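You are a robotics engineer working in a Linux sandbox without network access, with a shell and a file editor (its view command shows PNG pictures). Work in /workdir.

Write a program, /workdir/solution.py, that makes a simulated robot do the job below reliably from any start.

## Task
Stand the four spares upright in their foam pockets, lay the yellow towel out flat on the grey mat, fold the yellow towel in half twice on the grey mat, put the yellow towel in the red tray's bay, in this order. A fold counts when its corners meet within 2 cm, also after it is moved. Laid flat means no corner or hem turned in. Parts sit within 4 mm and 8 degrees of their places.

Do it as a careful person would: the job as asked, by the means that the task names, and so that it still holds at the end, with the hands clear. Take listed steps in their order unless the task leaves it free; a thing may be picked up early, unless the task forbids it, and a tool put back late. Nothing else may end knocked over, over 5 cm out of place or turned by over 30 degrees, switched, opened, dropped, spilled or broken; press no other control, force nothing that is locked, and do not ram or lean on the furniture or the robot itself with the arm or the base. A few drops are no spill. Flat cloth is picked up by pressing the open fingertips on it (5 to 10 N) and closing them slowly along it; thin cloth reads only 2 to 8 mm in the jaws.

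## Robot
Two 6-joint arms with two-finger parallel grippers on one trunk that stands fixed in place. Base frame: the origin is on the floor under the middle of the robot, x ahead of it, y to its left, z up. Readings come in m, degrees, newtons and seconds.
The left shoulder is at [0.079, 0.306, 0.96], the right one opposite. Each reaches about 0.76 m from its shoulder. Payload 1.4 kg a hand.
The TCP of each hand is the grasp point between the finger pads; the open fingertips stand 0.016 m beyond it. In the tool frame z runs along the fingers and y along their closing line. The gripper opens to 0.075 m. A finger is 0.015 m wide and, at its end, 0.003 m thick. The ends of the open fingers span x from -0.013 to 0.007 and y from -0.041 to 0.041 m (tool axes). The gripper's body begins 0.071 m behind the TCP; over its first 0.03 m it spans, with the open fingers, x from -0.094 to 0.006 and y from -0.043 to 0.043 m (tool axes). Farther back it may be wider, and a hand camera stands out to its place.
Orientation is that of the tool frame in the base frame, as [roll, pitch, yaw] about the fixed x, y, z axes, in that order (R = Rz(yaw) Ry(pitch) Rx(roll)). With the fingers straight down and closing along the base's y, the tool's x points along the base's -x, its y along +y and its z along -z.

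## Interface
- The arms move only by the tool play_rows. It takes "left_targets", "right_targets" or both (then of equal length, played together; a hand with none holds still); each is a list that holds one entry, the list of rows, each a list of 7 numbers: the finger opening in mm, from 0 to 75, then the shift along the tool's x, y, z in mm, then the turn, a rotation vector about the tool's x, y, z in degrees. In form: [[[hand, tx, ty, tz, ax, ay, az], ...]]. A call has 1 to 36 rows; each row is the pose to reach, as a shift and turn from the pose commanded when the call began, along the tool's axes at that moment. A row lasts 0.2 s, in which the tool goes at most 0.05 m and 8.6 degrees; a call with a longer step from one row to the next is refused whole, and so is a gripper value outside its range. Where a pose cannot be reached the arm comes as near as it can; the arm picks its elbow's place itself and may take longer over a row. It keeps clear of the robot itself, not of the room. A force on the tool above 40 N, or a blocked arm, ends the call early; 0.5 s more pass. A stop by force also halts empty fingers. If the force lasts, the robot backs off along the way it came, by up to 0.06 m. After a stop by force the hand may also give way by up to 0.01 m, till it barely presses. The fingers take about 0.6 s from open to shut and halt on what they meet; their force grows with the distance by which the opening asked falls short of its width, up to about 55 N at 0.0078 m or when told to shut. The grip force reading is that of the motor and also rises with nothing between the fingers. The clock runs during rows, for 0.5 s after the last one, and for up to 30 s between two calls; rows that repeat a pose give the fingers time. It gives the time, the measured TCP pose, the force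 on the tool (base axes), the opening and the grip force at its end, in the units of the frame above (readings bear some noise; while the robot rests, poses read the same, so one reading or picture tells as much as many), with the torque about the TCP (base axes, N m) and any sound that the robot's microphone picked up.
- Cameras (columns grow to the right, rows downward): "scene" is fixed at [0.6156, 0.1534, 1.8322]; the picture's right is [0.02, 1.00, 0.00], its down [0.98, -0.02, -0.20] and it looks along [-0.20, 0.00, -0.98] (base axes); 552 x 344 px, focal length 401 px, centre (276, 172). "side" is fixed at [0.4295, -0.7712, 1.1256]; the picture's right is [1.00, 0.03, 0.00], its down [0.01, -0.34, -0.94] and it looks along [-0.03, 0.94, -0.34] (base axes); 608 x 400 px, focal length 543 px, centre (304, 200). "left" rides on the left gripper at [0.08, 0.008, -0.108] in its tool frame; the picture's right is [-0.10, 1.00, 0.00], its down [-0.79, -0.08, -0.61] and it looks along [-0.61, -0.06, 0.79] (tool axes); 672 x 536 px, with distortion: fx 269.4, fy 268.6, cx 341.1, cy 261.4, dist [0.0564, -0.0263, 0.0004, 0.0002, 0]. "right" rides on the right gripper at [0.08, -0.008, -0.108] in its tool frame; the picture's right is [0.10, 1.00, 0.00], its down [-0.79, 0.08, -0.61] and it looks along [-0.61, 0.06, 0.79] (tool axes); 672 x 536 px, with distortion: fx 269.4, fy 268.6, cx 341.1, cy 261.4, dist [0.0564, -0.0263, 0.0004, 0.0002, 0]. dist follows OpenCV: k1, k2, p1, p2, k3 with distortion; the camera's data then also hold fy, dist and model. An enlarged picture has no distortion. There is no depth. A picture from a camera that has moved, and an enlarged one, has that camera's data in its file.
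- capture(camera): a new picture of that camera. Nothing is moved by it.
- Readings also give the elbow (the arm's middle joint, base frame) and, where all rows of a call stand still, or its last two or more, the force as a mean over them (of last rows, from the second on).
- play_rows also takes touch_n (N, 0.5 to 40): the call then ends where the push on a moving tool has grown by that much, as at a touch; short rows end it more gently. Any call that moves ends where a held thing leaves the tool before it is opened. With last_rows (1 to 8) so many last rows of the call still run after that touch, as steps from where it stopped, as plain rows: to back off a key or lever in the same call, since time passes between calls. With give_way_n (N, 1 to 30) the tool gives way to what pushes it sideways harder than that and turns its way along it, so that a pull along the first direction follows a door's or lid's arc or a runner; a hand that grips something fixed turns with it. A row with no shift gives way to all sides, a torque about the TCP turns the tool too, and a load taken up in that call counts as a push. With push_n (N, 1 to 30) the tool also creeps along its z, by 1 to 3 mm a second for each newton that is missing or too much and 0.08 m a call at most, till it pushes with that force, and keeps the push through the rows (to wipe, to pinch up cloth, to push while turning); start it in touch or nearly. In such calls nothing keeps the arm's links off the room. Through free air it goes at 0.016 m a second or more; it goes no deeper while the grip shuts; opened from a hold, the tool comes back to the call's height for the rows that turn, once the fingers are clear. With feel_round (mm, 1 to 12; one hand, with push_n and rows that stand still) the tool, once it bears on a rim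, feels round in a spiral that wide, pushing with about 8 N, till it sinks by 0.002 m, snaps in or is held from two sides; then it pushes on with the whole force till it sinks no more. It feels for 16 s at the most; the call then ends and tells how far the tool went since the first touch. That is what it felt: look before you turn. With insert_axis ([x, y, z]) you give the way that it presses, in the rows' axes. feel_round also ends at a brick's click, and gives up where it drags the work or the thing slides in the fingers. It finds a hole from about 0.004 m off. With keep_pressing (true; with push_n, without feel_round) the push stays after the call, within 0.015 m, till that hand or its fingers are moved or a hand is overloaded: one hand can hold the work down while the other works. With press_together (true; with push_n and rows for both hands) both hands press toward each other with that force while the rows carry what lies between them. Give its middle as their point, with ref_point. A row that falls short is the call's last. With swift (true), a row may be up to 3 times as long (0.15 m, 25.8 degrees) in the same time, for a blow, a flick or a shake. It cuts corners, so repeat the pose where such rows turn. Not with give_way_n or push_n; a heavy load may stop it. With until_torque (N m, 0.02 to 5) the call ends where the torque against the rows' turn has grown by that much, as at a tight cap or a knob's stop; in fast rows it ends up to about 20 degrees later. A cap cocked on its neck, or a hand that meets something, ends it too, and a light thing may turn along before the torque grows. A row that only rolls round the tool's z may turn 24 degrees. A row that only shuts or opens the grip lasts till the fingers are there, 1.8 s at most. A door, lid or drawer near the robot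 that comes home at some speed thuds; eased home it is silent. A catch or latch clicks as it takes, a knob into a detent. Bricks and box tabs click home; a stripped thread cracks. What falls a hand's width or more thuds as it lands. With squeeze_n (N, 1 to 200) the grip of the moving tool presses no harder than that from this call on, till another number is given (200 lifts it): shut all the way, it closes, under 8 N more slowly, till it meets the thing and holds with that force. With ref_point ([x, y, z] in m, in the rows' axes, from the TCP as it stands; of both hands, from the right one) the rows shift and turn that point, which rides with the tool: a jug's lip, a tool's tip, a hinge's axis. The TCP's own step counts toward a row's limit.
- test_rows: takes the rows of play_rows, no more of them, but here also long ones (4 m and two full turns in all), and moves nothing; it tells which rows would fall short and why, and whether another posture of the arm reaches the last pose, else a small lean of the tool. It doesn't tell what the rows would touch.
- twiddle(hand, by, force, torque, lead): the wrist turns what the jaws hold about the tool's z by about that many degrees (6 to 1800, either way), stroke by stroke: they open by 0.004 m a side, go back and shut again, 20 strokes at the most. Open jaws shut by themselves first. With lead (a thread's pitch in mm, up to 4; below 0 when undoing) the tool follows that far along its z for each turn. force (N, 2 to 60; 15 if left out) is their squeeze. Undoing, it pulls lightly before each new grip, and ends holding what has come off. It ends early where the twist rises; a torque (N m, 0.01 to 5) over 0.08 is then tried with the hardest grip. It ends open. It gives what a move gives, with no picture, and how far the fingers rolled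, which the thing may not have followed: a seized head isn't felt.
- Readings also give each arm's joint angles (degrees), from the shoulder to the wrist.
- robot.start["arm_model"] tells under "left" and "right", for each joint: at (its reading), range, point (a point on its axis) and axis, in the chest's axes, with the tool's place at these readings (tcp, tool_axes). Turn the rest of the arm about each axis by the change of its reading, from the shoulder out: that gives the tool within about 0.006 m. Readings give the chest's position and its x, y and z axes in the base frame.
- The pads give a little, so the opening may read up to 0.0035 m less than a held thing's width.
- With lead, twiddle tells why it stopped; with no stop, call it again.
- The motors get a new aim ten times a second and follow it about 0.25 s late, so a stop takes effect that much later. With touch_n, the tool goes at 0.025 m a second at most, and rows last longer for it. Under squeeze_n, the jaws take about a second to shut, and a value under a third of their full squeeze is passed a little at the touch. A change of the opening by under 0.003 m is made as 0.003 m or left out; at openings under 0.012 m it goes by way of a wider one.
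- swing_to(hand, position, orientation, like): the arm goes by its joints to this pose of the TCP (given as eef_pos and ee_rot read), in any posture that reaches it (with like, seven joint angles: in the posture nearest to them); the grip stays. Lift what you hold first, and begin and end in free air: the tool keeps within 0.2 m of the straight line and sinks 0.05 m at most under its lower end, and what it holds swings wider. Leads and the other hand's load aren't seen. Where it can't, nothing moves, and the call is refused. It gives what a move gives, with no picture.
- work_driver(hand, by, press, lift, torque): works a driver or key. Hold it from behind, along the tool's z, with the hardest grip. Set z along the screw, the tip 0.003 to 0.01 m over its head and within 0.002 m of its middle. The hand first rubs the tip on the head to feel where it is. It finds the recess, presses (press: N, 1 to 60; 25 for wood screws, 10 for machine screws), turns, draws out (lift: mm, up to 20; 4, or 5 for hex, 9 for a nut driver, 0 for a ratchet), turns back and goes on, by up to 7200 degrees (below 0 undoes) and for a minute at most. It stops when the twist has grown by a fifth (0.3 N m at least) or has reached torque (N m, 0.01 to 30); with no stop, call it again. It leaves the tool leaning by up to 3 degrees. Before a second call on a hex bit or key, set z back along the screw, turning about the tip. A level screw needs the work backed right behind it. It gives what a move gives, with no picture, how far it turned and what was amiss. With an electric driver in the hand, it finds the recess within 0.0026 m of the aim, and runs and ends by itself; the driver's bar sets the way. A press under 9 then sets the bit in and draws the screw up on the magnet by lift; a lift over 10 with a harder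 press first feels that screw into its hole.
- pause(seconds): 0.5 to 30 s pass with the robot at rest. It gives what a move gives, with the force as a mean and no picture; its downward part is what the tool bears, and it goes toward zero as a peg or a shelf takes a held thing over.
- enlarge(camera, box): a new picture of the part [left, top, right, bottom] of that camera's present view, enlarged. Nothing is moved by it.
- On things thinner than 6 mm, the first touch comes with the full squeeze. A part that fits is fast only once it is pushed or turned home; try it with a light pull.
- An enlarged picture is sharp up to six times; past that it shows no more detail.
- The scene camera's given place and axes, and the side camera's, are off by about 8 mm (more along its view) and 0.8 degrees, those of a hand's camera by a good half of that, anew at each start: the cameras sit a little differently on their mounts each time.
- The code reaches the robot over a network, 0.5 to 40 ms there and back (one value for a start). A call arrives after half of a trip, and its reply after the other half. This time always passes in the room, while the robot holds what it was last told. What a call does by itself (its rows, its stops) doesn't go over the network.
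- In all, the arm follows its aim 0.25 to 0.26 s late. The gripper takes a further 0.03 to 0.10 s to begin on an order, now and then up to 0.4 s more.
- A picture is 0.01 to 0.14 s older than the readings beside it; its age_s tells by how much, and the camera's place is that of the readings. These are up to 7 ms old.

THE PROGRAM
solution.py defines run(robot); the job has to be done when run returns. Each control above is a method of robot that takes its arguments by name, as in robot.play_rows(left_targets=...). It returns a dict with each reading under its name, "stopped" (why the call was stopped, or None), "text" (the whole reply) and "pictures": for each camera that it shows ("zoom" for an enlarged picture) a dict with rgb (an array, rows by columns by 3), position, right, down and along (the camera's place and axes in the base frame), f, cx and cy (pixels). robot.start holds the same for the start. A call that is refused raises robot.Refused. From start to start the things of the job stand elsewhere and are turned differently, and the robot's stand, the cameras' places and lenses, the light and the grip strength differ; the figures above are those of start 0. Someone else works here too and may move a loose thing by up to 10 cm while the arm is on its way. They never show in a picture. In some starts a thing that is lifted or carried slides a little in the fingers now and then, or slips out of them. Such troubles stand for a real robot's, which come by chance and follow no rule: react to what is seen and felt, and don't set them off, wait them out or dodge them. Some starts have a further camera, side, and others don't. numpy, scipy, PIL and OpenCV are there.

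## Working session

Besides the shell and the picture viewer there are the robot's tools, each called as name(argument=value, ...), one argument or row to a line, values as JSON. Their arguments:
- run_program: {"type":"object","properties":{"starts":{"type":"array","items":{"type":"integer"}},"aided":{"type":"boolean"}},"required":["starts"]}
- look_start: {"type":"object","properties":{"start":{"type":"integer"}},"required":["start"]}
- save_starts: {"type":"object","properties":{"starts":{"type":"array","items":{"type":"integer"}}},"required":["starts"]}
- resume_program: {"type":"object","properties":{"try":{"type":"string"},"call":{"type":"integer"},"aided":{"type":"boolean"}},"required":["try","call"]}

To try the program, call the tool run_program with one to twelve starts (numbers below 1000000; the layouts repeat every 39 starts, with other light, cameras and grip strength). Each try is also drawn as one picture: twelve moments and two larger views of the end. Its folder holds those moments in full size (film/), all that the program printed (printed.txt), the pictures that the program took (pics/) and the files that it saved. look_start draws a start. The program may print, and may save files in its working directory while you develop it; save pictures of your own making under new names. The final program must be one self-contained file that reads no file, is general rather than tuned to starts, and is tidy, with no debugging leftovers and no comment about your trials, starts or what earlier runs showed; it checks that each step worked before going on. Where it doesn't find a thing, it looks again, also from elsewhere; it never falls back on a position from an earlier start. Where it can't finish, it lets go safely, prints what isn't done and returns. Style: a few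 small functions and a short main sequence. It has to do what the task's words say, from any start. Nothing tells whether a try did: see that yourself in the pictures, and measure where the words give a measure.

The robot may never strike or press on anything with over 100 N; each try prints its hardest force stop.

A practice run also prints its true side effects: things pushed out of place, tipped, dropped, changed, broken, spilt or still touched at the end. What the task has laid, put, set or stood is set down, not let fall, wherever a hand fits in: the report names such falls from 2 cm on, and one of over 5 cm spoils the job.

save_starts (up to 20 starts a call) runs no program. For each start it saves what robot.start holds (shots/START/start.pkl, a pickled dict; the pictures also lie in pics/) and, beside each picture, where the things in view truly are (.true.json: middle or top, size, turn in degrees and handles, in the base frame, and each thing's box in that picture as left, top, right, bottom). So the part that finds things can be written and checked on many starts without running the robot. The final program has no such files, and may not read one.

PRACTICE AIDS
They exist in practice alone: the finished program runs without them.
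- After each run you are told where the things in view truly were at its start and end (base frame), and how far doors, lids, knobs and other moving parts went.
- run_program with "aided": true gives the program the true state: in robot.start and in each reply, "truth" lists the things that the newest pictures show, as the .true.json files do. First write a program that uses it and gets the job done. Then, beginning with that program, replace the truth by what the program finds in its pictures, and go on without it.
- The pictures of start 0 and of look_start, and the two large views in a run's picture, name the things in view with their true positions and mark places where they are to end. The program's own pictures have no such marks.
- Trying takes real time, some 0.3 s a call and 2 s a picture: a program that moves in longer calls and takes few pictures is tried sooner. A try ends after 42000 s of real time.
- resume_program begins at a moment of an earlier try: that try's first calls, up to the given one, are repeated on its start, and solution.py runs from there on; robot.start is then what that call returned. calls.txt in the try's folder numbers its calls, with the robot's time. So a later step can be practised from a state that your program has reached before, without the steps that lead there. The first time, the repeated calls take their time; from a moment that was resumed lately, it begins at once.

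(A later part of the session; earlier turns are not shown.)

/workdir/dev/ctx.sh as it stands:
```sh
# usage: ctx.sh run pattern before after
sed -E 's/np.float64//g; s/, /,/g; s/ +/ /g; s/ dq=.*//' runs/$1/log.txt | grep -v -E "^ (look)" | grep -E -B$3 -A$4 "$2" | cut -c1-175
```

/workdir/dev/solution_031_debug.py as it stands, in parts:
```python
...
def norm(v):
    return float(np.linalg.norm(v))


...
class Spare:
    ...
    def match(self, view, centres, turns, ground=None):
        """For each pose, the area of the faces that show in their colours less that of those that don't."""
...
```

View /workdir/v/a.png

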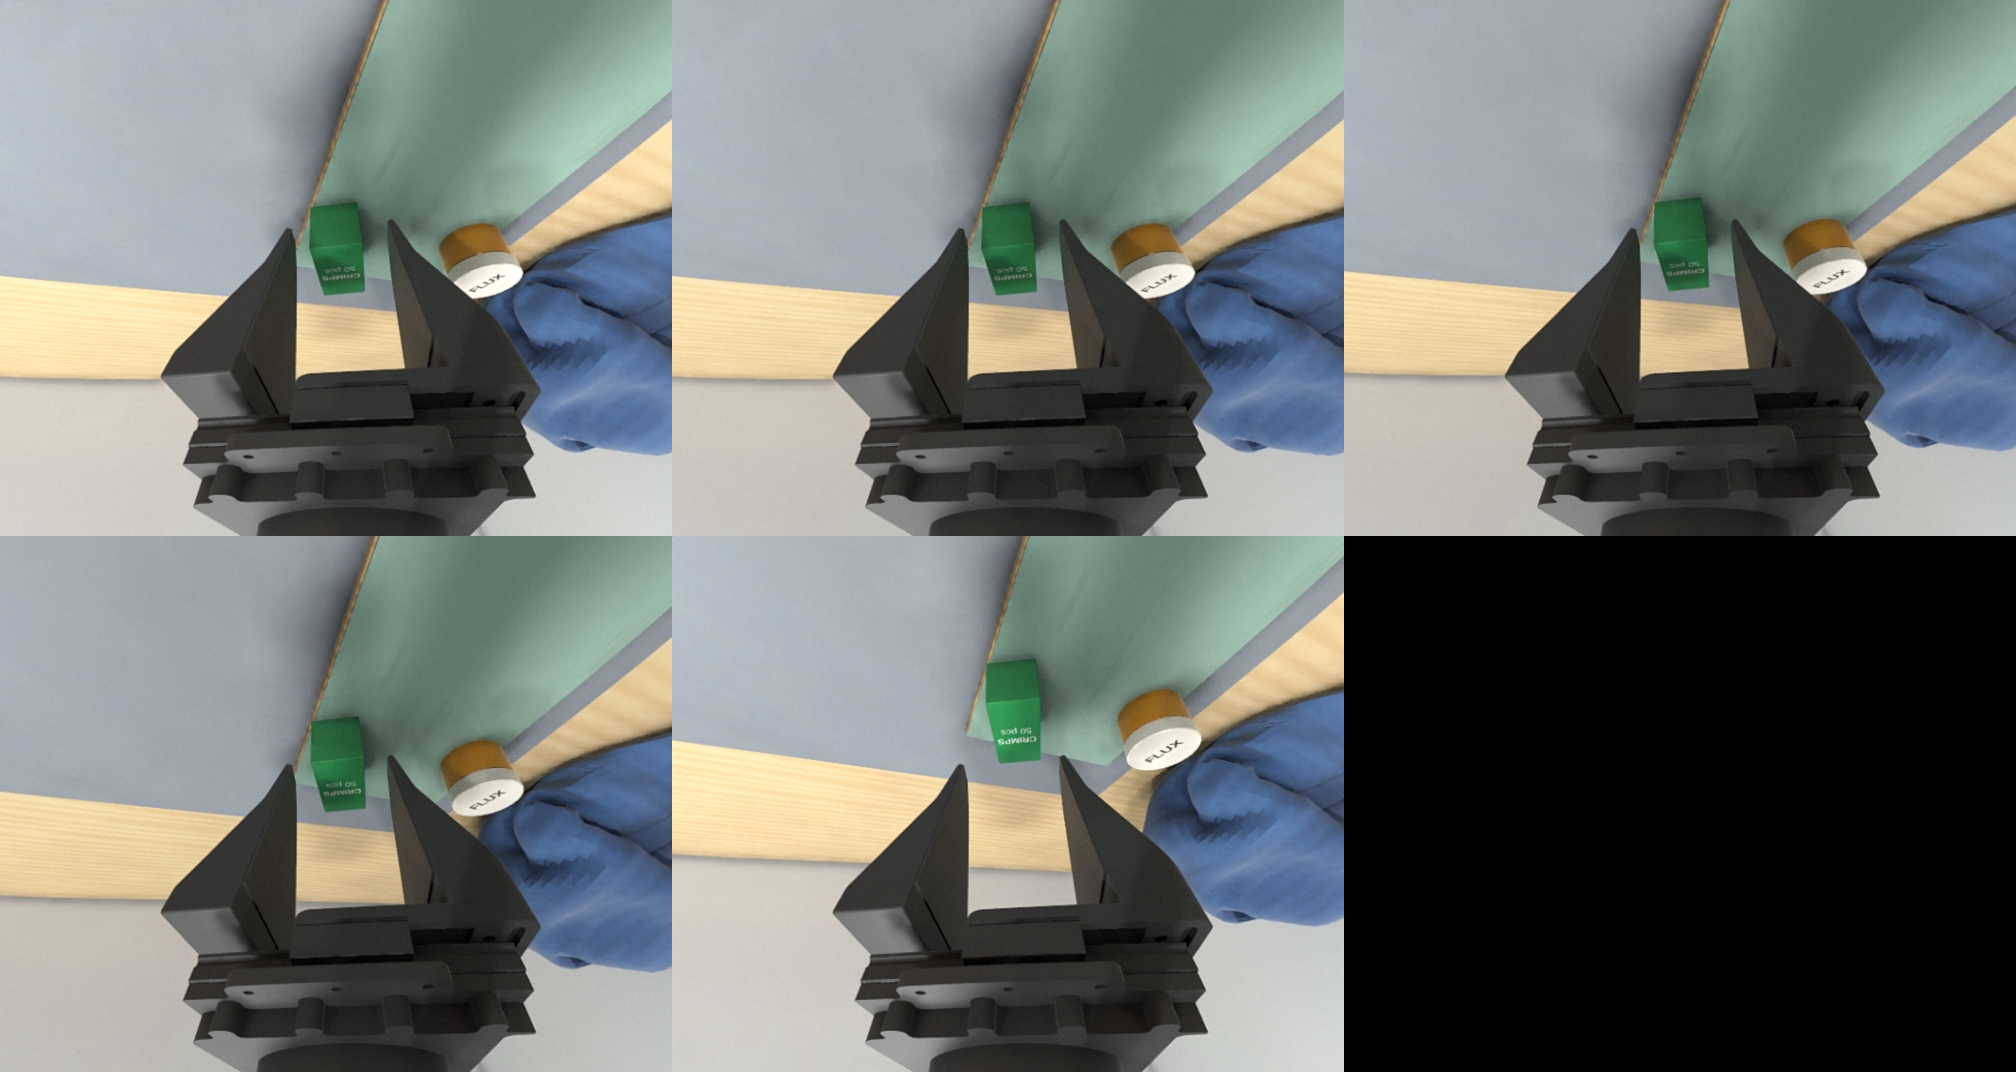

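```bash
cd /workdir; cat > dev/t66.py <<'EOF'
import glob,re,sys,numpy as np
for f in sorted(glob.glob('/workdir/runs/0[23]*/log.txt')):
    if f.split('/')[-2][:3]<'023': continue
    out={h:dict(n=0,few=0,big=0,dq=[],first=None) for h in('left','right')}
    for l in open(f):
        m=re.match(r'\s+look (\w+) (\d+) d \[(.*?)\] \[(.*?)\]',l)
        if m:
            o=out[m[1]]; o['n']+=1; o['few']+=int(m[2])<20; d=np.array(m[3].split(),float); r=np.array(m[4].split(),float)
            if o['first'] is None: o['first']=r
            elif np.linalg.norm(d)>8: o['big']+=1
        m=re.match(r'\s+t=\S+ (\w+) p=.*g=(\S+) dq=\[(.*?)\]',l)
        if m: out[m[1]]['dq'].append(np.abs(np.array(m[3].split(),float)))
    s=f.split('/')[-2]
    for h,o in out.items():
        if o['n']<4: continue
        dq=np.array(o['dq']); s+=f" | {h[0]} n{o['n']} few{o['few']} big{o['big']} first {np.linalg.norm(o['first']):.1f} dq90 {np.percentile(dq,90,axis=0).round(1)}"
    print(s)
EOF
python dev/t66.py | sed 's/  */ /g'
```

```text
023_start16 | r n7 few0 big0 first 0.7 dq90 [0.2 1.1 1.5 1.3 0.6 0.5]
024_start0 | l n19 few0 big0 first 1.9 dq90 [0.3 0.8 0.8 1.2 0.6 0.5] | r n19 few0 big0 first 1.7 dq90 [0.3 0.9 0.9 1.3 0.7 0.5]
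024_start1 | l n15 few0 big0 first 3.8 dq90 [0.4 0.8 0.9 1.4 0.7 0.6] | r n17 few0 big0 first 3.1 dq90 [0.3 0.7 1.4 0.9 0.5 0.6]
024_start10 | l n16 few0 big0 first 3.5 dq90 [0.4 0.9 1. 1.3 1.2 0.6] | r n17 few0 big0 first 1.9 dq90 [0.3 1. 1.5 1.4 0.6 0.6]
024_start12 | l n20 few0 big0 first 1.5 dq90 [0.8 1.1 1.1 1.2 1.2 0.9] | r n14 few0 big0 first 2.1 dq90 [0.4 0.7 1. 1.6 0.7 0.7]
024_start14 | l n17 few0 big0 first 3.5 dq90 [0.3 0.9 0.7 1.1 0.7 0.4] | r n7 few0 big1 first 3.8 dq90 [0.3 1.2 1.2 1.6 0.4 0.6]
024_start17 | l n16 few0 big1 first 3.4 dq90 [0.4 0.8 0.8 1.4 1. 0.7] | r n18 few0 big0 first 7.1 dq90 [0.3 0.7 1. 1.2 0.8 0.6]
024_start2 | l n19 few0 big0 first 3.0 dq90 [0.4 0.8 1.1 1.2 0.8 0.6] | r n13 few0 big0 first 3.8 dq90 [0.3 1.2 1.8 1.5 0.6 0.5]
024_start3 | l n13 few0 big0 first 2.4 dq90 [0.3 1. 0.7 1. 1. 0.6] | r n12 few0 big0 first 3.5 dq90 [0.3 0.8 1.2 1.2 0.8 0.5]
024_start5 | l n10 few0 big0 first 2.3 dq90 [0.6 2.3 3.1 4.7 2. 2.2] | r n8 few0 big0 first 2.7 dq90 [0.8 2.4 3.8 2.9 2.3 1.5]
024_start6 | l n23 few0 big0 first 3.2 dq90 [1.7 1.9 2.4 2.7 1.6 0.8] | r n13 few0 big0 first 4.9 dq90 [0.3 0.8 1.1 1.4 0.6 0.7]
024_start7 | l n17 few0 big0 first 1.3 dq90 [0.3 1.1 1.5 1.3 0.8 0.5] | r n17 few0 big0 first 4.1 dq90 [0.3 0.8 0.9 1.4 0.6 0.5]
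024_start9 | l n15 few0 big0 first 3.6 dq90 [0.3 0.7 1. 2. 0.9 0.6] | r n17 few0 big0 first 2.1 dq90 [0.3 0.6 0.6 1. 0.7 0.6]
026_start12 | l n9 few0 big0 first 1.5 dq90 [0.4 0.9 1.2 1. 0.9 0.6] | r n9 few0 big0 first 2.1 dq90 [0.3 0.6 1.5 1.5 0.7 0.6]
026_start13 | l n10 few0 big0 first 2.6 dq90 [0.3 0.8 2.1 1.3 0.8 0.7] | r n11 few0 big0 first 4.4 dq90 [0.4 0.8 1.3 1.2 0.8 0.4]
026_start17 | l n17 few0 big1 first 3.4 dq90 [0.4 0.8 0.9 1.6 1. 0.8] | r n19 few0 big0 first 7.1 dq90 [0.3 0.9 1.5 1.2 0.7 0.5]
026_start2 | l n16 few0 big1 first 3.4 dq90 [0.4 0.8 0.9 1.4 0.8 0.8] | r n18 few0 big0 first 3.3 dq90 [0.3 1. 1.5 1.4 0.7 0.5]
026_start41 | l n7 few0 big0 first 4.1 dq90 [0.3 0.9 1. 1. 0.9 0.7] | r n9 few0 big0 first 3.8 dq90 [0.3 0.9 1.4 1.5 0.6 0.5]
026_start45 | l n28 few0 big0 first 4.2 dq90 [0.3 0.8 0.7 1.5 0.7 0.5] | r n16 few0 big0 first 3.6 dq90 [0.2 0.7 1.3 1.1 0.5 0.5]
026_start48 | l n19 few0 big0 first 4.1 dq90 [0.4 0.9 0.9 1.2 1. 0.7] | r n21 few0 big0 first 2.1 dq90 [0.9 3. 4.3 2.7 1.4 2.3]
026_start51 | l n10 few0 big0 first 2.9 dq90 [0.4 1. 0.6 1.1 0.8 0.6] | r n11 few0 big0 first 2.7 dq90 [0.3 0.7 1. 1.3 0.9 0.5]
026_start6 | l n18 few0 big0 first 3.1 dq90 [0.3 0.7 0.8 1. 1.2 0.6] | r n28 few0 big0 first 4.8 dq90 [0.3 0.8 0.8 1.1 0.6 0.6]
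026_start80 | l n17 few0 big0 first 3.1 dq90 [0.4 0.9 0.8 1. 0.8 0.6] | r n19 few0 big0 first 3.9 dq90 [0.3 0.8 1.1 1.1 0.9 0.6]
026_start84 | l n19 few0 big0 first 3.1 dq90 [0.4 1. 1.1 1.4 1. 0.7] | r n19 few0 big0 first 4.4 dq90 [0.3 0.7 1.4 1.2 0.6 0.5]
026_start9 | l n19 few1 big0 first 3.6 dq90 [0.3 0.8 0.7 0.9 0.8 0.6] | r n21 few0 big0 first 2.0 dq90 [0.3 0.8 1.1 1.3 0.7 0.5]
027_start39 | l n26 few0 big0 first 2.0 dq90 [0.3 0.7 1. 1.1 0.6 0.5] | r n25 few0 big0 first 1.9 dq90 [0.3 0.8 1.1 1.2 0.6 0.5]
027_start40 | l n29 few0 big0 first 4.4 dq90 [0.4 0.8 0.7 1. 0.6 0.5] | r n26 few0 big0 first 2.4 dq90 [0.3 0.8 0.9 1. 0.6 0.5]
027_start41 | l n27 few0 big0 first 3.8 dq90 [0.3 0.9 0.7 1.1 0.5 0.6] | r n23 few0 big0 first 5.3 dq90 [0.3 0.8 1.2 1. 0.4 0.6]
027_start42 | l n27 few0 big0 first 3.2 dq90 [0.4 1. 1.4 1.2 0.8 0.5] | r n26 few0 big0 first 3.2 dq90 [0.3 0.9 1.3 1.1 0.5 0.6]
027_start44 | l n26 few0 big0 first 3.4 dq90 [0.4 0.8 0.8 1.1 0.6 0.5] | r n24 few0 big0 first 3.1 dq90 [0.3 0.8 1. 1.3 0.8 0.5]
027_start46 | l n68 few0 big0 first 1.8 dq90 [0.2 0.5 0.8 0.6 0.4 0.5] | r n11 few0 big0 first 3.7 dq90 [0.3 0.8 1.2 0.9 0.4 0.5]
027_start48 | l n27 few0 big0 first 4.1 dq90 [0.4 0.8 0.7 1. 0.9 0.5] | r n30 few0 big0 first 2.1 dq90 [0.9 1.6 2.3 1.6 0.9 1.2]
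027_start49 | l n25 few0 big0 first 3.9 dq90 [0.3 0.7 0.8 1. 0.7 0.7] | r n29 few0 big0 first 2.1 dq90 [0.3 0.7 1.2 1.2 0.4 0.4]
027_start52 | l n19 few0 big0 first 3.0 dq90 [0.2 1. 0.5 0.6 0.6 0.6] | r n28 few1 big0 first 5.5 dq90 [0.3 0.6 0.7 0.6 0.5 0.4]
027_start53 | l n40 few0 big0 first 3.8 dq90 [0.3 0.6 0.6 0.9 0.6 0.4] | r n29 few1 big0 first 4.1 dq90 [0.2 0.7 0.8 1.2 0.6 0.5]
027_start58 | l n28 few0 big0 first 0.8 dq90 [0.4 0.8 0.8 0.8 0.8 0.6] | r n33 few0 big0 first 3.3 dq90 [0.3 0.7 0.9 1.3 0.7 0.5]
027_start61 | l n16 few0 big0 first 4.3 dq90 [0.3 0.9 0.9 0.9 0.9 0.5] | r n11 few0 big0 first 5.1 dq90 [0.2 0.7 0.5 0.5 0.4 0.5]
030_start11 | l n18 few0 big0 first 1.4 dq90 [0.3 0.9 1. 1.1 0.9 0.6] | r n15 few0 big0 first 2.5 dq90 [0.3 0.8 1.3 1.5 0.7 0.6]
030_start14 | l n21 few0 big0 first 3.6 dq90 [0.3 0.9 0.9 1.2 0.9 0.6] | r n16 few0 big1 first 3.7 dq90 [0.3 0.9 1.6 1.3 0.6 0.6]
030_start15 | l n34 few1 big0 first 4.3 dq90 [0.3 0.8 1.1 1. 0.8 0.6] | r n26 few0 big0 first 3.7 dq90 [0.3 0.8 1.4 1.1 0.4 0.5]
030_start18 | l n31 few0 big0 first 2.4 dq90 [0.2 0.8 0.8 1. 0.6 0.5] | r n26 few1 big1 first 5.3 dq90 [0.3 1.3 2.7 1.9 0.5 0.4]
030_start20 | l n19 few0 big0 first 2.1 dq90 [0.4 0.9 0.8 1.2 1.2 0.7] | r n19 few1 big0 first 4.4 dq90 [0.3 0.9 1.3 1.8 1.3 0.5]
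030_start23 | l n19 few0 big0 first 5.0 dq90 [0.4 0.9 0.7 0.8 1.2 0.5] | r n20 few0 big0 first 1.6 dq90 [0.3 1. 1.6 1.6 0.9 0.6]
030_start24 | l n25 few0 big0 first 2.7 dq90 [0.3 0.7 0.6 0.9 0.7 0.5] | r n26 few0 big0 first 2.2 dq90 [0.3 0.7 0.9 1.3 0.7 0.5]
030_start25 | l n19 few0 big0 first 4.5 dq90 [0.3 1. 0.8 1.3 1.1 0.7] | r n17 few0 big1 first 3.1 dq90 [0.4 0.9 1.3 1.5 0.8 0.5]
030_start46 | l n32 few0 big0 first 1.6 dq90 [0.4 0.9 1.3 1.3 0.8 0.6] | r n29 few0 big0 first 4.3 dq90 [0.3 0.9 1.3 1.1 0.6 0.6]
030_start52 | l n15 few0 big0 first 3.0 dq90 [1.2 1.4 1.1 1.7 0.5 1.3] | r n15 few0 big0 first 4.8 dq90 [0.4 0.8 0.8 0.8 0.2 0.4]
030_start61 | l n27 few0 big0 first 4.3 dq90 [0.4 1.1 1.2 0.8 1. 0.5] | r n26 few0 big0 first 4.6 dq90 [0.3 1. 1. 0.9 0.8 0.5]
030_start8 | l n15 few0 big0 first 2.4 dq90 [0.4 1. 1.1 1.3 1.2 0.6] | r n15 few0 big0 first 3.2 dq90 [0.3 0.8 1.1 1.2 1. 0.5]
031_start26
031_start27 | l n36 few0 big0 first 3.1 dq90 [0.4 0.9 0.7 1.2 0.9 0.7] | r n29 few0 big0 first 3.2 dq90 [0.3 0.7 1.1 1.5 0.7 0.6]
031_start28 | l n43 few7 big1 first 6.0 dq90 [0.4 1.6 2.1 4.4 1.5 0.9] | r n33 few0 big0 first 0.8 dq90 [0.5 1.1 1.9 1.8 0.5 1. ]
031_start29 | l n29 few0 big0 first 3.6 dq90 [0.3 1. 0.9 1.2 0.7 0.7] | r n25 few0 big0 first 2.9 dq90 [0.4 0.8 1.3 1.2 0.6 0.6]
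031_start30 | l n26 few0 big0 first 2.4 dq90 [0.3 0.8 0.7 1.4 0.8 0.5] | r n24 few0 big0 first 1.5 dq90 [0.3 0.7 1. 1.1 0.6 0.5]
031_start31
031_start32 | l n25 few0 big0 first 2.3 dq90 [0.2 0.8 0.4 0.6 0.7 0.7] | r n22 few0 big0 first 4.0 dq90 [0.3 0.9 0.5 0.6 0.6 0.5]
031_start33 | l n27 few0 big0 first 3.0 dq90 [0.4 0.9 0.6 0.9 0.7 0.5] | r n24 few0 big0 first 0.7 dq90 [0.4 0.7 0.8 1. 0.7 0.5]
031_start34 | l n30 few0 big0 first 1.7 dq90 [0.3 0.8 0.7 1.1 0.7 0.5] | r n25 few0 big0 first 3.7 dq90 [0.3 0.8 0.7 1.1 0.6 0.5]
031_start35 | l n29 few0 big0 first 3.8 dq90 [0.3 0.9 0.9 1. 0.9 0.6] | r n28 few0 big0 first 3.7 dq90 [0.3 0.8 1. 1.3 0.6 0.5]
031_start36 | l n26 few0 big0 first 4.0 dq90 [0.3 1. 0.7 0.7 0.5 0.5] | r n23 few0 big0 first 1.7 dq90 [0.3 0.8 0.7 1.1 0.6 0.5]
031_start37 | l n36 few0 big0 first 1.3 dq90 [0.3 0.9 1.1 1. 0.8 0.6] | r n37 few0 big0 first 5.2 dq90 [0.4 1. 1.8 1.3 0.7 0.5]
```

```bash
cd /workdir; sed -E 's/np.float64//g; s/, /,/g; s/ +/ /g; s/ w=.* dq/ dq/' runs/031_start28/log.txt | grep -v -E "^ (view|find)|^SPARE" | awk '/STEP/{f=1} f' | cut -c1-170 | grep -v " right p=" | sed -n 1,150p
```

```text
STEP spread_towel 334.4
pinch left [-30,-162,0] [-0.6723 0.7403 0. ] 0.0 False 0.03 pitch 0 lean 4
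 t=342.3 left p=[0.5231 0.0248 0.7955] e=[ 2.9 -3.9 -1. ] r=[-0.6 -0.9 -0.3] tilt=2 F=[-5.9 3.2 0.4] dq=[ 0.2 -0.2 0.6 -1.5 -0.1 -0.1]
 look left 52 d [-1.1 -0.1 -1.2] [ 0.2 0.3 -0.1] sd [2.5 2. 2. ]
 hem -10.5 0.71
 t=344.1 left p=[0.5287 0.0255 0.7572] e=[ 8.5 -3.1 4.7] r=[-0.6 -1.7 -0. ] tilt=2 F=[-4.7 1.4 0.5] dq=[-0. 0.5 -2.4 0.1 0.3 -0.1]
 t=344.8 left p=[0.5186 0.0302 0.7472] e=[-1.7 1.5 -5.3] r=[ 0.3 0.6 -0.4] tilt=4 F=[ 5.8 -2.5 -1.9] dq=[-0.1 1. -0.7 0.4 -0. -0.4]
 t=345.8 left p=[0.5172 0.0311 0.7392] e=[-3. 2.4 2.7] r=[ 0.2 0.5 -0.4] tilt=5 F=[ 2.9 -0.3 3.9] dq=[-0.1 -0.8 1.2 0.2 -0.1 -0.5]
 t=349.3 left p=[0.5238 0.0287 0.7368] e=[ 3.6 -0. 1.8] r=[ 0.3 -0.3 0. ] tilt=4 F=[ 1.5 0.3 12.7] dq=[-0. 1.9 -4.3 2.3 0.4 -0. ]
 grip 350.1 [(0.0037,11.7)] None
 t=351.8 left p=[0.52 0.0347 0.7668] e=[ 4.3 -2.9 0.1] r=[-0.3 -1.1 0. ] tilt=3 F=[ 4.6 -3.3 0.1] dq=[ 0.1 0.1 -0.4 -0.8 0.2 0.2]
 held [(0.0029,6.3)]
 t=357.2 left p=[0.3996 0.0413 1.2129] e=[ 3.5 -1.1 2. ] r=[-0.1 -0.7 -0.2] tilt=46 F=[0. 1. 1.1] dq=[-0.1 0.6 -1.1 -0.2 0. -0.4]
 t=361.8 left p=[0.5961 0.3699 0.8883] e=[43.1 3.6 2.3] r=[ 0.6 -9.8 0.2] tilt=10 F=[-9.1 -0.4 -2.9] dq=[-0. -0.1 -1. -8.7 -0.3 0.1]
TOWEL 132 361.8 box [153. 263.] at [-58. 47.] yaw -29.4 area 0.290
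trail 0.46 0.293 0.6
pinch right [-100,-66,0] [0.0526 0.9986 0. ] 0.57 False 0.024 pitch 24 lean 5
 look right 145 d [-0.6 -0.8 -2.6] [-0. 0.3 -0.3] sd [1.4 0.7 0.5]
 hem 0.0 0.5
 grip 374.9 [(0.0046,6.2)] None
 held [(0.0025,53.6)]
 t=382.6 left p=[0.3237 0.3187 1.0312] e=[-5. -2.8 1.2] r=[-0.4 0.8 -0.2] tilt=1 F=[ 3.4 -0.5 1.2] dq=[ 0.3 -0.3 0.1 1. -0.3 0.1]
 t=383.8 left p=[0.3309 0.3317 1.0301] e=[ 2.2 -0.7 0.2] r=[-0.2 0.2 0.1] tilt=1 F=[-3.2 -1. -2.2] dq=[ 0.1 0.7 -0.7 0.3 -0.1 0.2]
 t=385.0 left p=[0.3298 0.3435 1.032 ] e=[1.1 0.1 2. ] r=[ 0.1 -0.6 0.2] tilt=2 F=[ 2.9 -0.6 1.9] dq=[-0. -0.3 -0.3 -0.1 -0. 0.1]
 t=385.7 left p=[0.3313 0.3549 1.0287] e=[ 2.6 0.5 -1.3] r=[-0.1 -0.3 0.5] tilt=2 F=[-2.8 -1.3 -2.7] dq=[-0.2 0.2 0. -0.6 -0.1 0.3]
 t=387.0 left p=[0.3281 0.3661 1.0297] e=[-0.6 0.7 -0.3] r=[-0.1 0.3 -0.3] tilt=1 F=[-2.4 -1.6 -3.3] dq=[-0.2 0.2 -0.1 0.2 -0.1 -0.5]
 t=387.7 left p=[0.3281 0.3769 1.0293] e=[-0.6 0.4 -0.6] r=[-0.3 0.5 0.4] tilt=1 F=[-3.2 -2.4 -2.6] dq=[-0.3 0.4 -0.2 0.3 -0.1 0.1]
 t=388.5 left p=[0.3306 0.3886 1.0288] e=[ 1.9 1.2 -1.2] r=[-0.3 0.1 0.3] tilt=2 F=[-3. -2.7 -3. ] dq=[-0.3 0.6 -0.3 -0.1 -0.2 0. ]
 t=389.6 left p=[0.3312 0.3996 1.0286] e=[ 2.5 1.2 -1.4] r=[-0.1 -0.2 0. ] tilt=2 F=[-3. -2.9 -4.4] dq=[-0.2 0.3 -0.1 -0.5 -0.2 -0.1]
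 t=390.8 left p=[0.3283 0.4067 1.0296] e=[-0.4 -2.8 -0.4] r=[-0.6 0.6 0.2] tilt=1 F=[-3. -3.7 -2.9] dq=[ 0.2 0.4 -0.3 0.6 -0.3 0.5]
 t=391.9 left p=[0.3296 0.4136 1.0289] e=[ 0.9 -6.8 -1.1] r=[-1.7 0.3 -0.1] tilt=2 F=[-1.8 -5.1 -2.9] dq=[ 0.4 0.5 -0.2 0.7 -1.4 0.4]
stretch 0.476 0.462 [(96.0),(180.0)]
 t=397.0 left p=[0.5705 0.4151 0.7935] e=[21.8 3.5 3.5] r=[ 1.3 -4.8 0.1] tilt=19 F=[-5. -2. -0.1] dq=[ 0.3 -0.1 -1.5 -3.4 -0.5 0.4]
TOWEL 134 397.0 box [191. 425.] at [-101. 20.] yaw -0.8 area 0.467
hems [0.5705 0.4151 0.7935] [(0.66,[0.358,0.09])]
hems [ 0.5506 -0.0446 0.7948] [(0.84,[0.402,0.25])]
 grip 398.0 [(0.0301,0.1)] None
 t=403.6 left p=[0.1125 0.5127 0.9836] e=[ 0. -1. 3.6] r=[ 0.4 -0.2 -0.2] tilt=0 F=[0.7 2.5 1.3] dq=[-0.1 -0.6 -0.3 0.5 -0.2 -0.3]
TOWEL 135 403.6 box [218. 395.] at [-55. 1.] yaw -18.0 area 0.547
hems [ 0.5508 -0.0489 0.7941] [(0.94,[0.404,0.24])]
pinch left [-152,56,0] [ 0.9736 -0.2281 0. ] 0.0 False 0.03 pitch 0 lean 4
 t=408.4 left p=[0.4088 0.2375 0.7951] e=[-4.6 0.1 -1.4] r=[0.2 0.9 0.5] tilt=3 F=[ 0. -0.8 1.7] dq=[0.1 0. 0.3 0.6 0.2 0.6]
 look left 93 d [5.9 0.5 3.2] [ 0.3 -1.1 0.3] sd [0.9 1.1 1.2]
 hem 0.0 0.5
 t=410.1 left p=[0.4143 0.2384 0.7516] e=[ 0.9 1. -0.9] r=[ 0.2 -0.3 0.1] tilt=4 F=[0.2 0.1 2.1] dq=[-0.1 0.1 0.2 -0.5 0.2 0. ]
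 t=411.6 left p=[0.4134 0.2373 0.7401] e=[ 0. -0.1 3.6] r=[-0.2 -0. -0. ] tilt=4 F=[-1.7 1.1 5.8] dq=[-0.1 -0.7 -0.1 0.7 -0.2 -0.1]
 t=415.3 left p=[0.4277 0.2347 0.7379] e=[14.3 -2.7 2.9] r=[-0.8 -3. 0. ] tilt=7 F=[-0.8 2. 13.7] dq=[ 0. -0.2 -0.2 -2.7 -0.6 0.1]
 grip 416.0 [(0.0046,13.5)] None
 t=417.8 left p=[0.4437 0.2313 0.7702] e=[ 4.5 -0.5 2.4] r=[ 0.2 -0.7 0. ] tilt=5 F=[ 0.9 0.5 -1.2] dq=[ 0.2 -0.1 -0.5 -0.1 0.3 0.2]
 held [(0.004,9.6)]
 t=421.6 left p=[0.3286 0.3241 1.033 ] e=[-0.1 0.9 3. ] r=[ 0.2 -0.4 -0.3] tilt=3 F=[ 0.3 -1.2 -2.6] dq=[-0.1 -0.2 -0.6 0.3 0.1 -0.4]
 t=422.7 left p=[0.3312 0.3329 1.0289] e=[ 2.5 -1.3 -1.1] r=[-0. 0.1 -0.2] tilt=2 F=[-2.3 -1.6 -3.9] dq=[ 0.5 0.5 -0.2 -0.2 0. 0.4]
 t=423.9 left p=[0.3299 0.3472 1.029 ] e=[ 1.3 2. -1. ] r=[-0.1 0.1 -0. ] tilt=2 F=[-1.9 -1.3 -3.1] dq=[-0.4 0.5 -0.2 -0.1 -0.1 -0.4]
 t=424.9 left p=[0.327 0.3557 1.0295] e=[-1.7 -0.5 -0.5] r=[-0.3 0.9 -0.3] tilt=1 F=[-2.3 -2.8 -2.4] dq=[ 0. 0.5 -0.3 0.7 0.1 -0.3]
 t=426.1 left p=[0.3315 0.3574 1.031 ] e=[ 2.8 -9.8 1. ] r=[-2.2 0.1 -0.6] tilt=2 F=[-2.9 -5. -3.2] dq=[ 0.9 0.7 -0.5 0.9 -1.9 0.4]
stretch 0.37 0.347 [(180.0),(180.0)]
 t=430.9 left p=[0.6035 0.353 0.7478] e=[-0.2 -1.5 4.8] r=[-0.3 -0. 0.1] tilt=0 F=[-7.1 -1.8 1. ] dq=[ 0.1 -0.6 0. 0.6 -0.3 0.1]
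 grip 432.1 [(0.0171,0.2),(0.0175,0.1)] None
 t=432.9 left p=[0.6101 0.3531 0.7546] e=[ 2.3 0.2 -0. ] r=[-0. -0.6 0.2] tilt=1 F=[-7.6 -0.9 0.6] dq=[-0. -0.2 0.4 -0.8 -0.1 0.2]
 t=435.1 left p=[0.6537 0.3572 0.831 ] e=[34. 4.2 23.3] r=[ 1.6 -8.2 0. ] tilt=10 F=[-21.2 -4.2 -4.4] dq=[ 0.3 -1.2 -2.2 -4.9 0. 0.2]
 t=442.2 left p=[0.1136 0.5094 0.9834] e=[ 1.2 -4.2 3.4] r=[0.2 0. 0.4] tilt=0 F=[0.7 2.9 0.8] dq=[ 0.3 -1. 0.2 0.7 0.1 0.7]
TOWEL 137 442.2 box [280. 377.] at [-81. -5.] yaw 0.8 area 1.006
flat? [0.2796 0.3774] 0.8 1.006 0.0087 [0.6,0.6,0.7,1.0] [0.4756 0.1786 0.738 ]
STEP fold_away 442.2
pinch left [-219,167,0] [0.9999 0.0135 0. ] 0.0 True 0.0195 pitch 0 lean 6
pinch right [-212,-181,0] [0.9999 0.0135 0. ] 0.0 True 0.0155 pitch 0 lean 8
 t=449.2 left p=[0.3411 0.3509 0.7964] e=[-2.5 -0. -0.1] r=[-0. 0.8 -0.4] tilt=6 F=[0.5 0.4 1.8] dq=[-0.1 0.1 -0.2 0.9 -0. -0.5]
 look left 122 d [ 0.1 -0.5 -0.7] [ 0.5 0.4 -0.3] sd [0.7 0.4 1.6]
 hem 0.5 0.49
 look right 196 d [-0.8 0.6 1.6] [ 0. -0. -0.] sd [0.3 0.2 0.5]
 hem 0.5 0.49
 t=450.9 left p=[0.3424 0.3503 0.7513] e=[-1.6 -0.7 -1.2] r=[0. 0.3 0.1] tilt=6 F=[ 0.2 -0.1 2.3] dq=[ 0.2 0.2 0.1 -0.1 0.1 0.3]
 t=452.5 left p=[0.3416 0.3508 0.7384] e=[-2.4 -0.1 1.9] r=[0. 0.4 0.4] tilt=6 F=[-1.8 -2.1 9.3] dq=[ 0.1 -0.6 0. 0.9 0.1 0.5]
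 t=455.5 left p=[0.3478 0.3509 0.7383] e=[-6.5 -0.2 2.1] r=[-0. 2.3 0.2] tilt=4 F=[-5.3 -1. 19.1] dq=[ 0.1 -0.3 -1. 3.5 0.1 0.2]
 grip 456.2 [(0.0085,24.8),(0.0067,22.0)] None
 t=458.0 left p=[0.3631 0.3495 0.7703] e=[ 3.3 -1.6 2. ] r=[-0.3 -0.4 -0.3] tilt=7 F=[ 0.3 0.1 -4. ] dq=[ 0.2 -0.2 -0.5 0.3 -0.3 -0.1]
 held [(0.0024,53.0),(0.0024,53.5)]
 t=460.6 left p=[0.286 0.3544 0.8777] e=[ 2.3 -1.1 2.7] r=[-0.2 -1.1 -0. ] tilt=1 F=[ 2.4 -1.1 -0.6] dq=[ 0.1 -0.9 -0.1 -0.1 -0.3 0.1]
FOLD left start [-217,181,3] end [-76,181,3] b [-72,179,0] w 0.0024
FOLD right start [-209,-194,3] end [-73,-183,3] b [-84,-171,0] w 0.0024
 t=464.4 left p=[0.4384 0.361 0.8061] e=[ 6.3 -1.7 0.6] r=[ 0.2 -1.3 -0. ] tilt=27 F=[-5.3 0. 0.3] dq=[ 0.3 -0.1 -0.6 -0.6 -0.1 0.3]
 look left 44 d [-0.9 -1.7 -0.6] [0.1 0.2 0.2] sd [1.5 0.3 1.7]
 look right 129 d [ 1.3 0.1 -1.1] [-0.2 -0.3 0.3] sd [1.1 0.2 0.5]
 t=467.1 left p=[0.5027 0.3625 0.7489] e=[18.9 -0.7 2.9] r=[ 0.4 -4.7 0.1] tilt=24 F=[-9.1 -0.6 4.8] dq=[ 0.2 -1.3 -0.2 -3.2 0. 0.4]
 t=468.2 left p=[0.5023 0.3626 0.7469] e=[18.5 -0.6 0.9] r=[ 0.3 -4.5 -0.1] tilt=24 F=[ 1.6 -1.6 7.1] dq=[ 0.2 -1. -0.3 -3.2 0. 0.1]
 lean [(24.0),(10.0)]
 grip 470.1 [(0.0156,0.9),(0.0154,0.0)] None
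 t=471.4 left p=[0.5526 0.3666 0.7392] e=[46.7 3.3 -8.4] r=[ 0.8 -11.1 0.1] tilt=15 F=[-13. -1.1 3.2] dq=[-0. -0.6 -0.9 -9.6 0.3 0.1]
 t=474.1 left p=[0.5955 0.3649 0.7848] e=[52.2 1.2 -9.4] r=[ 0.1 -11.5 -0.3] tilt=6 F=[-0.6 0.6 -3.3] dq=[ 0. 1. -2.2 -10.3 -0.2 -0.4]
 t=481.7 left p=[0.1128 0.5088 0.9848] e=[ 0.4 -4.9 4.8] r=[ 0.5 0.1 -0.4] tilt=1 F=[0.1 2.3 1.9] dq=[ 0.3 -1.5 0.2 0.7 0.1 -0.1]
TOWEL 144 481.7 box [138. 381.] at [-106. 20.] yaw -12.7 area 0.491
folded? [-3.2 0.4] 0.951
MISFIT 146 2 true None seen 11 with covered 76 [[-4,189,14],[-7,193,6],[0,184,6],[0,184,6],[-76,181,3]]
flat? [0.1378 0.3814] -12.7 0.491 0.0182 [0.5,0.9,1.3,1.8] [0.4499 0.2034 0.738 ]
STEP spread_towel 481.7
pinch left [-80,-176,0] [-0.5668 0.8238 0. ] 0.0 False 0.03 pitch 0 lean 4
 t=489.6 left p=[0.4693 0.0125 0.7978] e=[-1.1 -3.1 1.3] r=[-0.1 -0.3 -0.2] tilt=4 F=[-1.2 0.4 2.1] dq=[ 0.4 -0.2 0.1 -0.2 0. 0.2]
 look left 105 d [0. 2.6 1.5] [-0.3 0. 0.1] sd [1.1 0.6 0.9]
 hem -1.5 0.53
 t=491.2 left p=[0.4703 0.0153 0.7527] e=[-0.1 -0.3 0.2] r=[-0.1 0.2 -0.4] tilt=4 F=[-0.8 0.7 1.9] dq=[-0. 0.3 -0.6 0.4 -0.2 -0.5]
 t=492.8 left p=[0.4715 0.0155 0.7421] e=[ 1.2 -0.1 5.6] r=[ 0.1 -0.1 -0. ] tilt=4 F=[-0.6 -0.2 3.4] dq=[-0. -0.3 -0.8 1.1 0.1 -0. ]
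 t=501.1 left p=[0.4641 0.0223 0.7386] e=[-6.2 6.7 3.6] r=[1.4 1.5 0.1] tilt=6 F=[ 3.4 -0.9 15. ] dq=[-0.2 -0.2 -0.2 2.4 0.3 -0.1]
 grip 501.9 [(0.0061,15.7)] None
 t=503.6 left p=[0.4577 0.0317 0.7638] e=[ 0.4 -0.5 -4.8] r=[0.1 0.5 0.2] tilt=5 F=[ 5.1 -3.8 -1.6] dq=[-0.1 1.2 -1. 0.3 -0.2 0.1]
 held [(0.0042,53.0)]
 t=508.8 left p=[0.398 0.045 1.2077] e=[ 1.9 2.5 -3.2] r=[ 1.3 -0. 0.3] tilt=44 F=[-2.2 2.6 -6. ] dq=[ 0. 0.5 -0.4 0.7 1. -0.5]
 t=513.4 left p=[0.5942 0.3656 0.8873] e=[41.2 -0.9 1.3] r=[-0.2 -9.2 0.2] tilt=9 F=[-8.8 -1.1 -3.5] dq=[ 0.1 0.4 -1.7 -7.8 -1.1 0.4]
TOWEL 148 513.4 box [158. 213.] at [-65. 70.] yaw -8.0 area 0.244
trail 0.46 0.255 0.7
 t=517.6 left p=[0.4084 0.0375 1.1259] e=[12.3 -5. 5.9] r=[-0.9 -2.5 0. ] tilt=29 F=[ 0.7 -0.1 -0.6] dq=[-0.2 1.4 -2.8 -1.1 0.7 -0.5]
 t=522.2 left p=[0.5543 0.3639 0.7975] e=[ 1.3 -2.6 2.5] r=[-0.4 -0.4 0.3] tilt=1 F=[-7.2 -0.8 -0.2] dq=[ 0.1 -0.4 0. -0. -0.5 0.4]
TOWEL 149 522.2 box [163. 315.] at [-98. 21.] yaw -18.1 area 0.331
trail 0.37 0.322 0.7
pinch right [-214,-75,0] [0.9314 0.364 0. ] 0.0 False 0.03 pitch 0 lean 4
 look right 71 d [-1.1 -1.1 -1. ] [-0.1 0.2 -0.4] sd [0.9 1.5 1.5]
 hem 1.0 0.48
 grip 535.9 [(0.005,15.0)] None
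 held [(0.0042,11.4)]
 t=541.7 left p=[0.3294 0.3254 1.0338] e=[ 0.7 -0.9 3.8] r=[ 0.1 -0.7 -1.2] tilt=3 F=[ 2.8 -0.3 0.7] dq=[ 0.4 -0.3 -0.7 0.3 -0.1 -0.8]
 t=542.9 left p=[0.3281 0.3376 1.0256] e=[-0.6 0.3 -4.4] r=[-0.2 1. -0.5] tilt=1 F=[-0.8 -1. 0.6] dq=[-0.1 0.6 0.6 -0.2 -0.1 -0.6]
 t=544.1 left p=[0.3272 0.3473 1.0291] e=[-1.5 -1.1 -0.9] r=[-0.2 0.6 -0.6] tilt=1 F=[ 0.2 -1.6 -2.2] dq=[ 0.2 0.2 0.1 0.3 -0.1 -0.4]
 t=545.2 left p=[0.3297 0.3542 1.0296] e=[ 1. -5.1 -0.4] r=[-1.4 0.3 -0.3] tilt=2 F=[-2.7 -3.3 -2.1] dq=[ 0.2 0.5 -0.3 0.4 -1.3 -0. ]
stretch 0.354 0.338 [(101.0),(180.0)]
 t=549.9 left p=[0.6162 0.3492 0.7822] e=[12.5 -0.6 39.2] r=[-0.1 -3.1 -0.8] tilt=8 F=[-5.7 -0.6 11.9] dq=[ 0.1 -2.1 -4.9 4. -0.5 -0.7]
 grip 551.2 [(0.0166,0.0),(0.0173,0.1)] None
 t=552.3 left p=[0.6006 0.3489 0.7594] e=[-21.9 -3.1 -23.7] r=[-0.7 5.4 0.1] tilt=4 F=[-11.2 -1.2 -2.9] dq=[ 0. 2.2 1.2 2. -0. 0.1]
 t=554.7 left p=[0.6354 0.3521 0.845 ] e=[0.9 0.1 8.9] r=[ 0.1 -0.6 0.1] tilt=16 F=[-5.8 -0.5 -3. ] dq=[ 0. -0.7 -0.5 0.6 0. 0.1]
 t=561.5 left p=[0.1122 0.5116 0.9836] e=[-0.3 -2. 3.6] r=[ 0.8 0.1 -0.1] tilt=1 F=[1.9 3. 1.3] dq=[ 0.1 -1.1 0.1 0.2 0.2 0. ]
TOWEL 151 561.5 box [136. 388.] at [-12. 12.] yaw 3.9 area 0.450
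flat? [0.136 0.3883] 3.9 0.45 0.0429 [0.4,0.9,1.2,2.0] [0.5439 0.196 0.738 ]
STEP spread_towel 561.5
pinch left [36,209,9] [-0.5463 -0.8376 0. ] 0.14 False 0.03 pitch 8 lean 4
 t=576.7 left p=[0.5933 0.3852 0.809 ] e=[6.8 0.3 2.4] r=[ 0.2 -1.1 -0.1] tilt=10 F=[-7.8 -2.6 -1.4] dq=[ 0.1 0.7 -2. 0.1 -0. 0. ]
 look left 8 d [0. 0. 0.] [-0. 0. 0.] sd [2.2 1.1 2.4]
 hem 11.5 0.19
 t=578.3 left p=[0.5815 0.3852 0.7497] e=[ -5. 0.3 -12.9] r=[-0.3 1.5 0. ] tilt=9 F=[2.9 1.4 0.4] dq=[-0.1 1.8 -0.4 0.2 -0. -0.1]
 t=579.5 left p=[0.5827 0.3853 0.7524] e=[ -3.9 0.4 -10.2] r=[-0.2 1.1 -0.1] tilt=9 F=[-1.6 0. -1.7] dq=[-0.1 1.2 0. -0.1 0. -0.2]
 t=580.2 left p=[0.5873 0.3853 0.7522] e=[0.8 0.3 5.6] r=[-0. -0.1 0.1] tilt=9 F=[ 5.8 1.6 -0.3] dq=[-0. -0.4 -0.6 0.8 -0.1 0.1]
 t=584.0 left p=[0.5891 0.3825 0.7433] e=[ 2.6 -2.4 -1.8] r=[ 0.5 -0.4 0. ] tilt=9 F=[-0.5 -0.2 10.1] dq=[ 0.5 0.1 0.2 -0.8 0.4 0.4]
 grip 584.7 [(0.004,5.8)] None
 t=586.5 left p=[0.5804 0.3731 0.7669] e=[-2.1 0.7 -6.4] r=[ 0. 0.5 -0.1] tilt=9 F=[ 7.3 1.3 -1.4] dq=[-0.1 0.5 0.4 -0.5 0.1 -0.2]
 held [(0.0025,52.9)]
 t=591.2 left p=[0.4001 0.0407 1.2083] e=[ 4. -1.8 -2.5] r=[ 0.7 0.1 -0.2] tilt=45 F=[ 0.3 -0.1 -0.6] dq=[ 0. 1.9 -2.5 1.1 0.3 -0.5]
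 t=595.9 left p=[0.5849 0.366 0.8816] e=[32. -0.5 -4.4] r=[-0.2 -7. 0.2] tilt=7 F=[-8.9 -1. -3.4] dq=[ 0.1 0.2 0. -7.1 -0.9 0.3]
TOWEL 154 595.9 box [212. 285.] at [-84. 56.] yaw -22.3 area 0.481
trail 0.46 0.3 2.9
pinch right [-133,-72,0] [0.4542 0.8909 0. ] 0.3 False 0.03 pitch 0 lean 10
 look right 131 d [-1.7 0.5 1.7] [-0.2 -0.1 0.6] sd [0.4 0.6 0.7]
 hem 2.5 0.45
 grip 609.8 [(0.0051,8.7)] None
```

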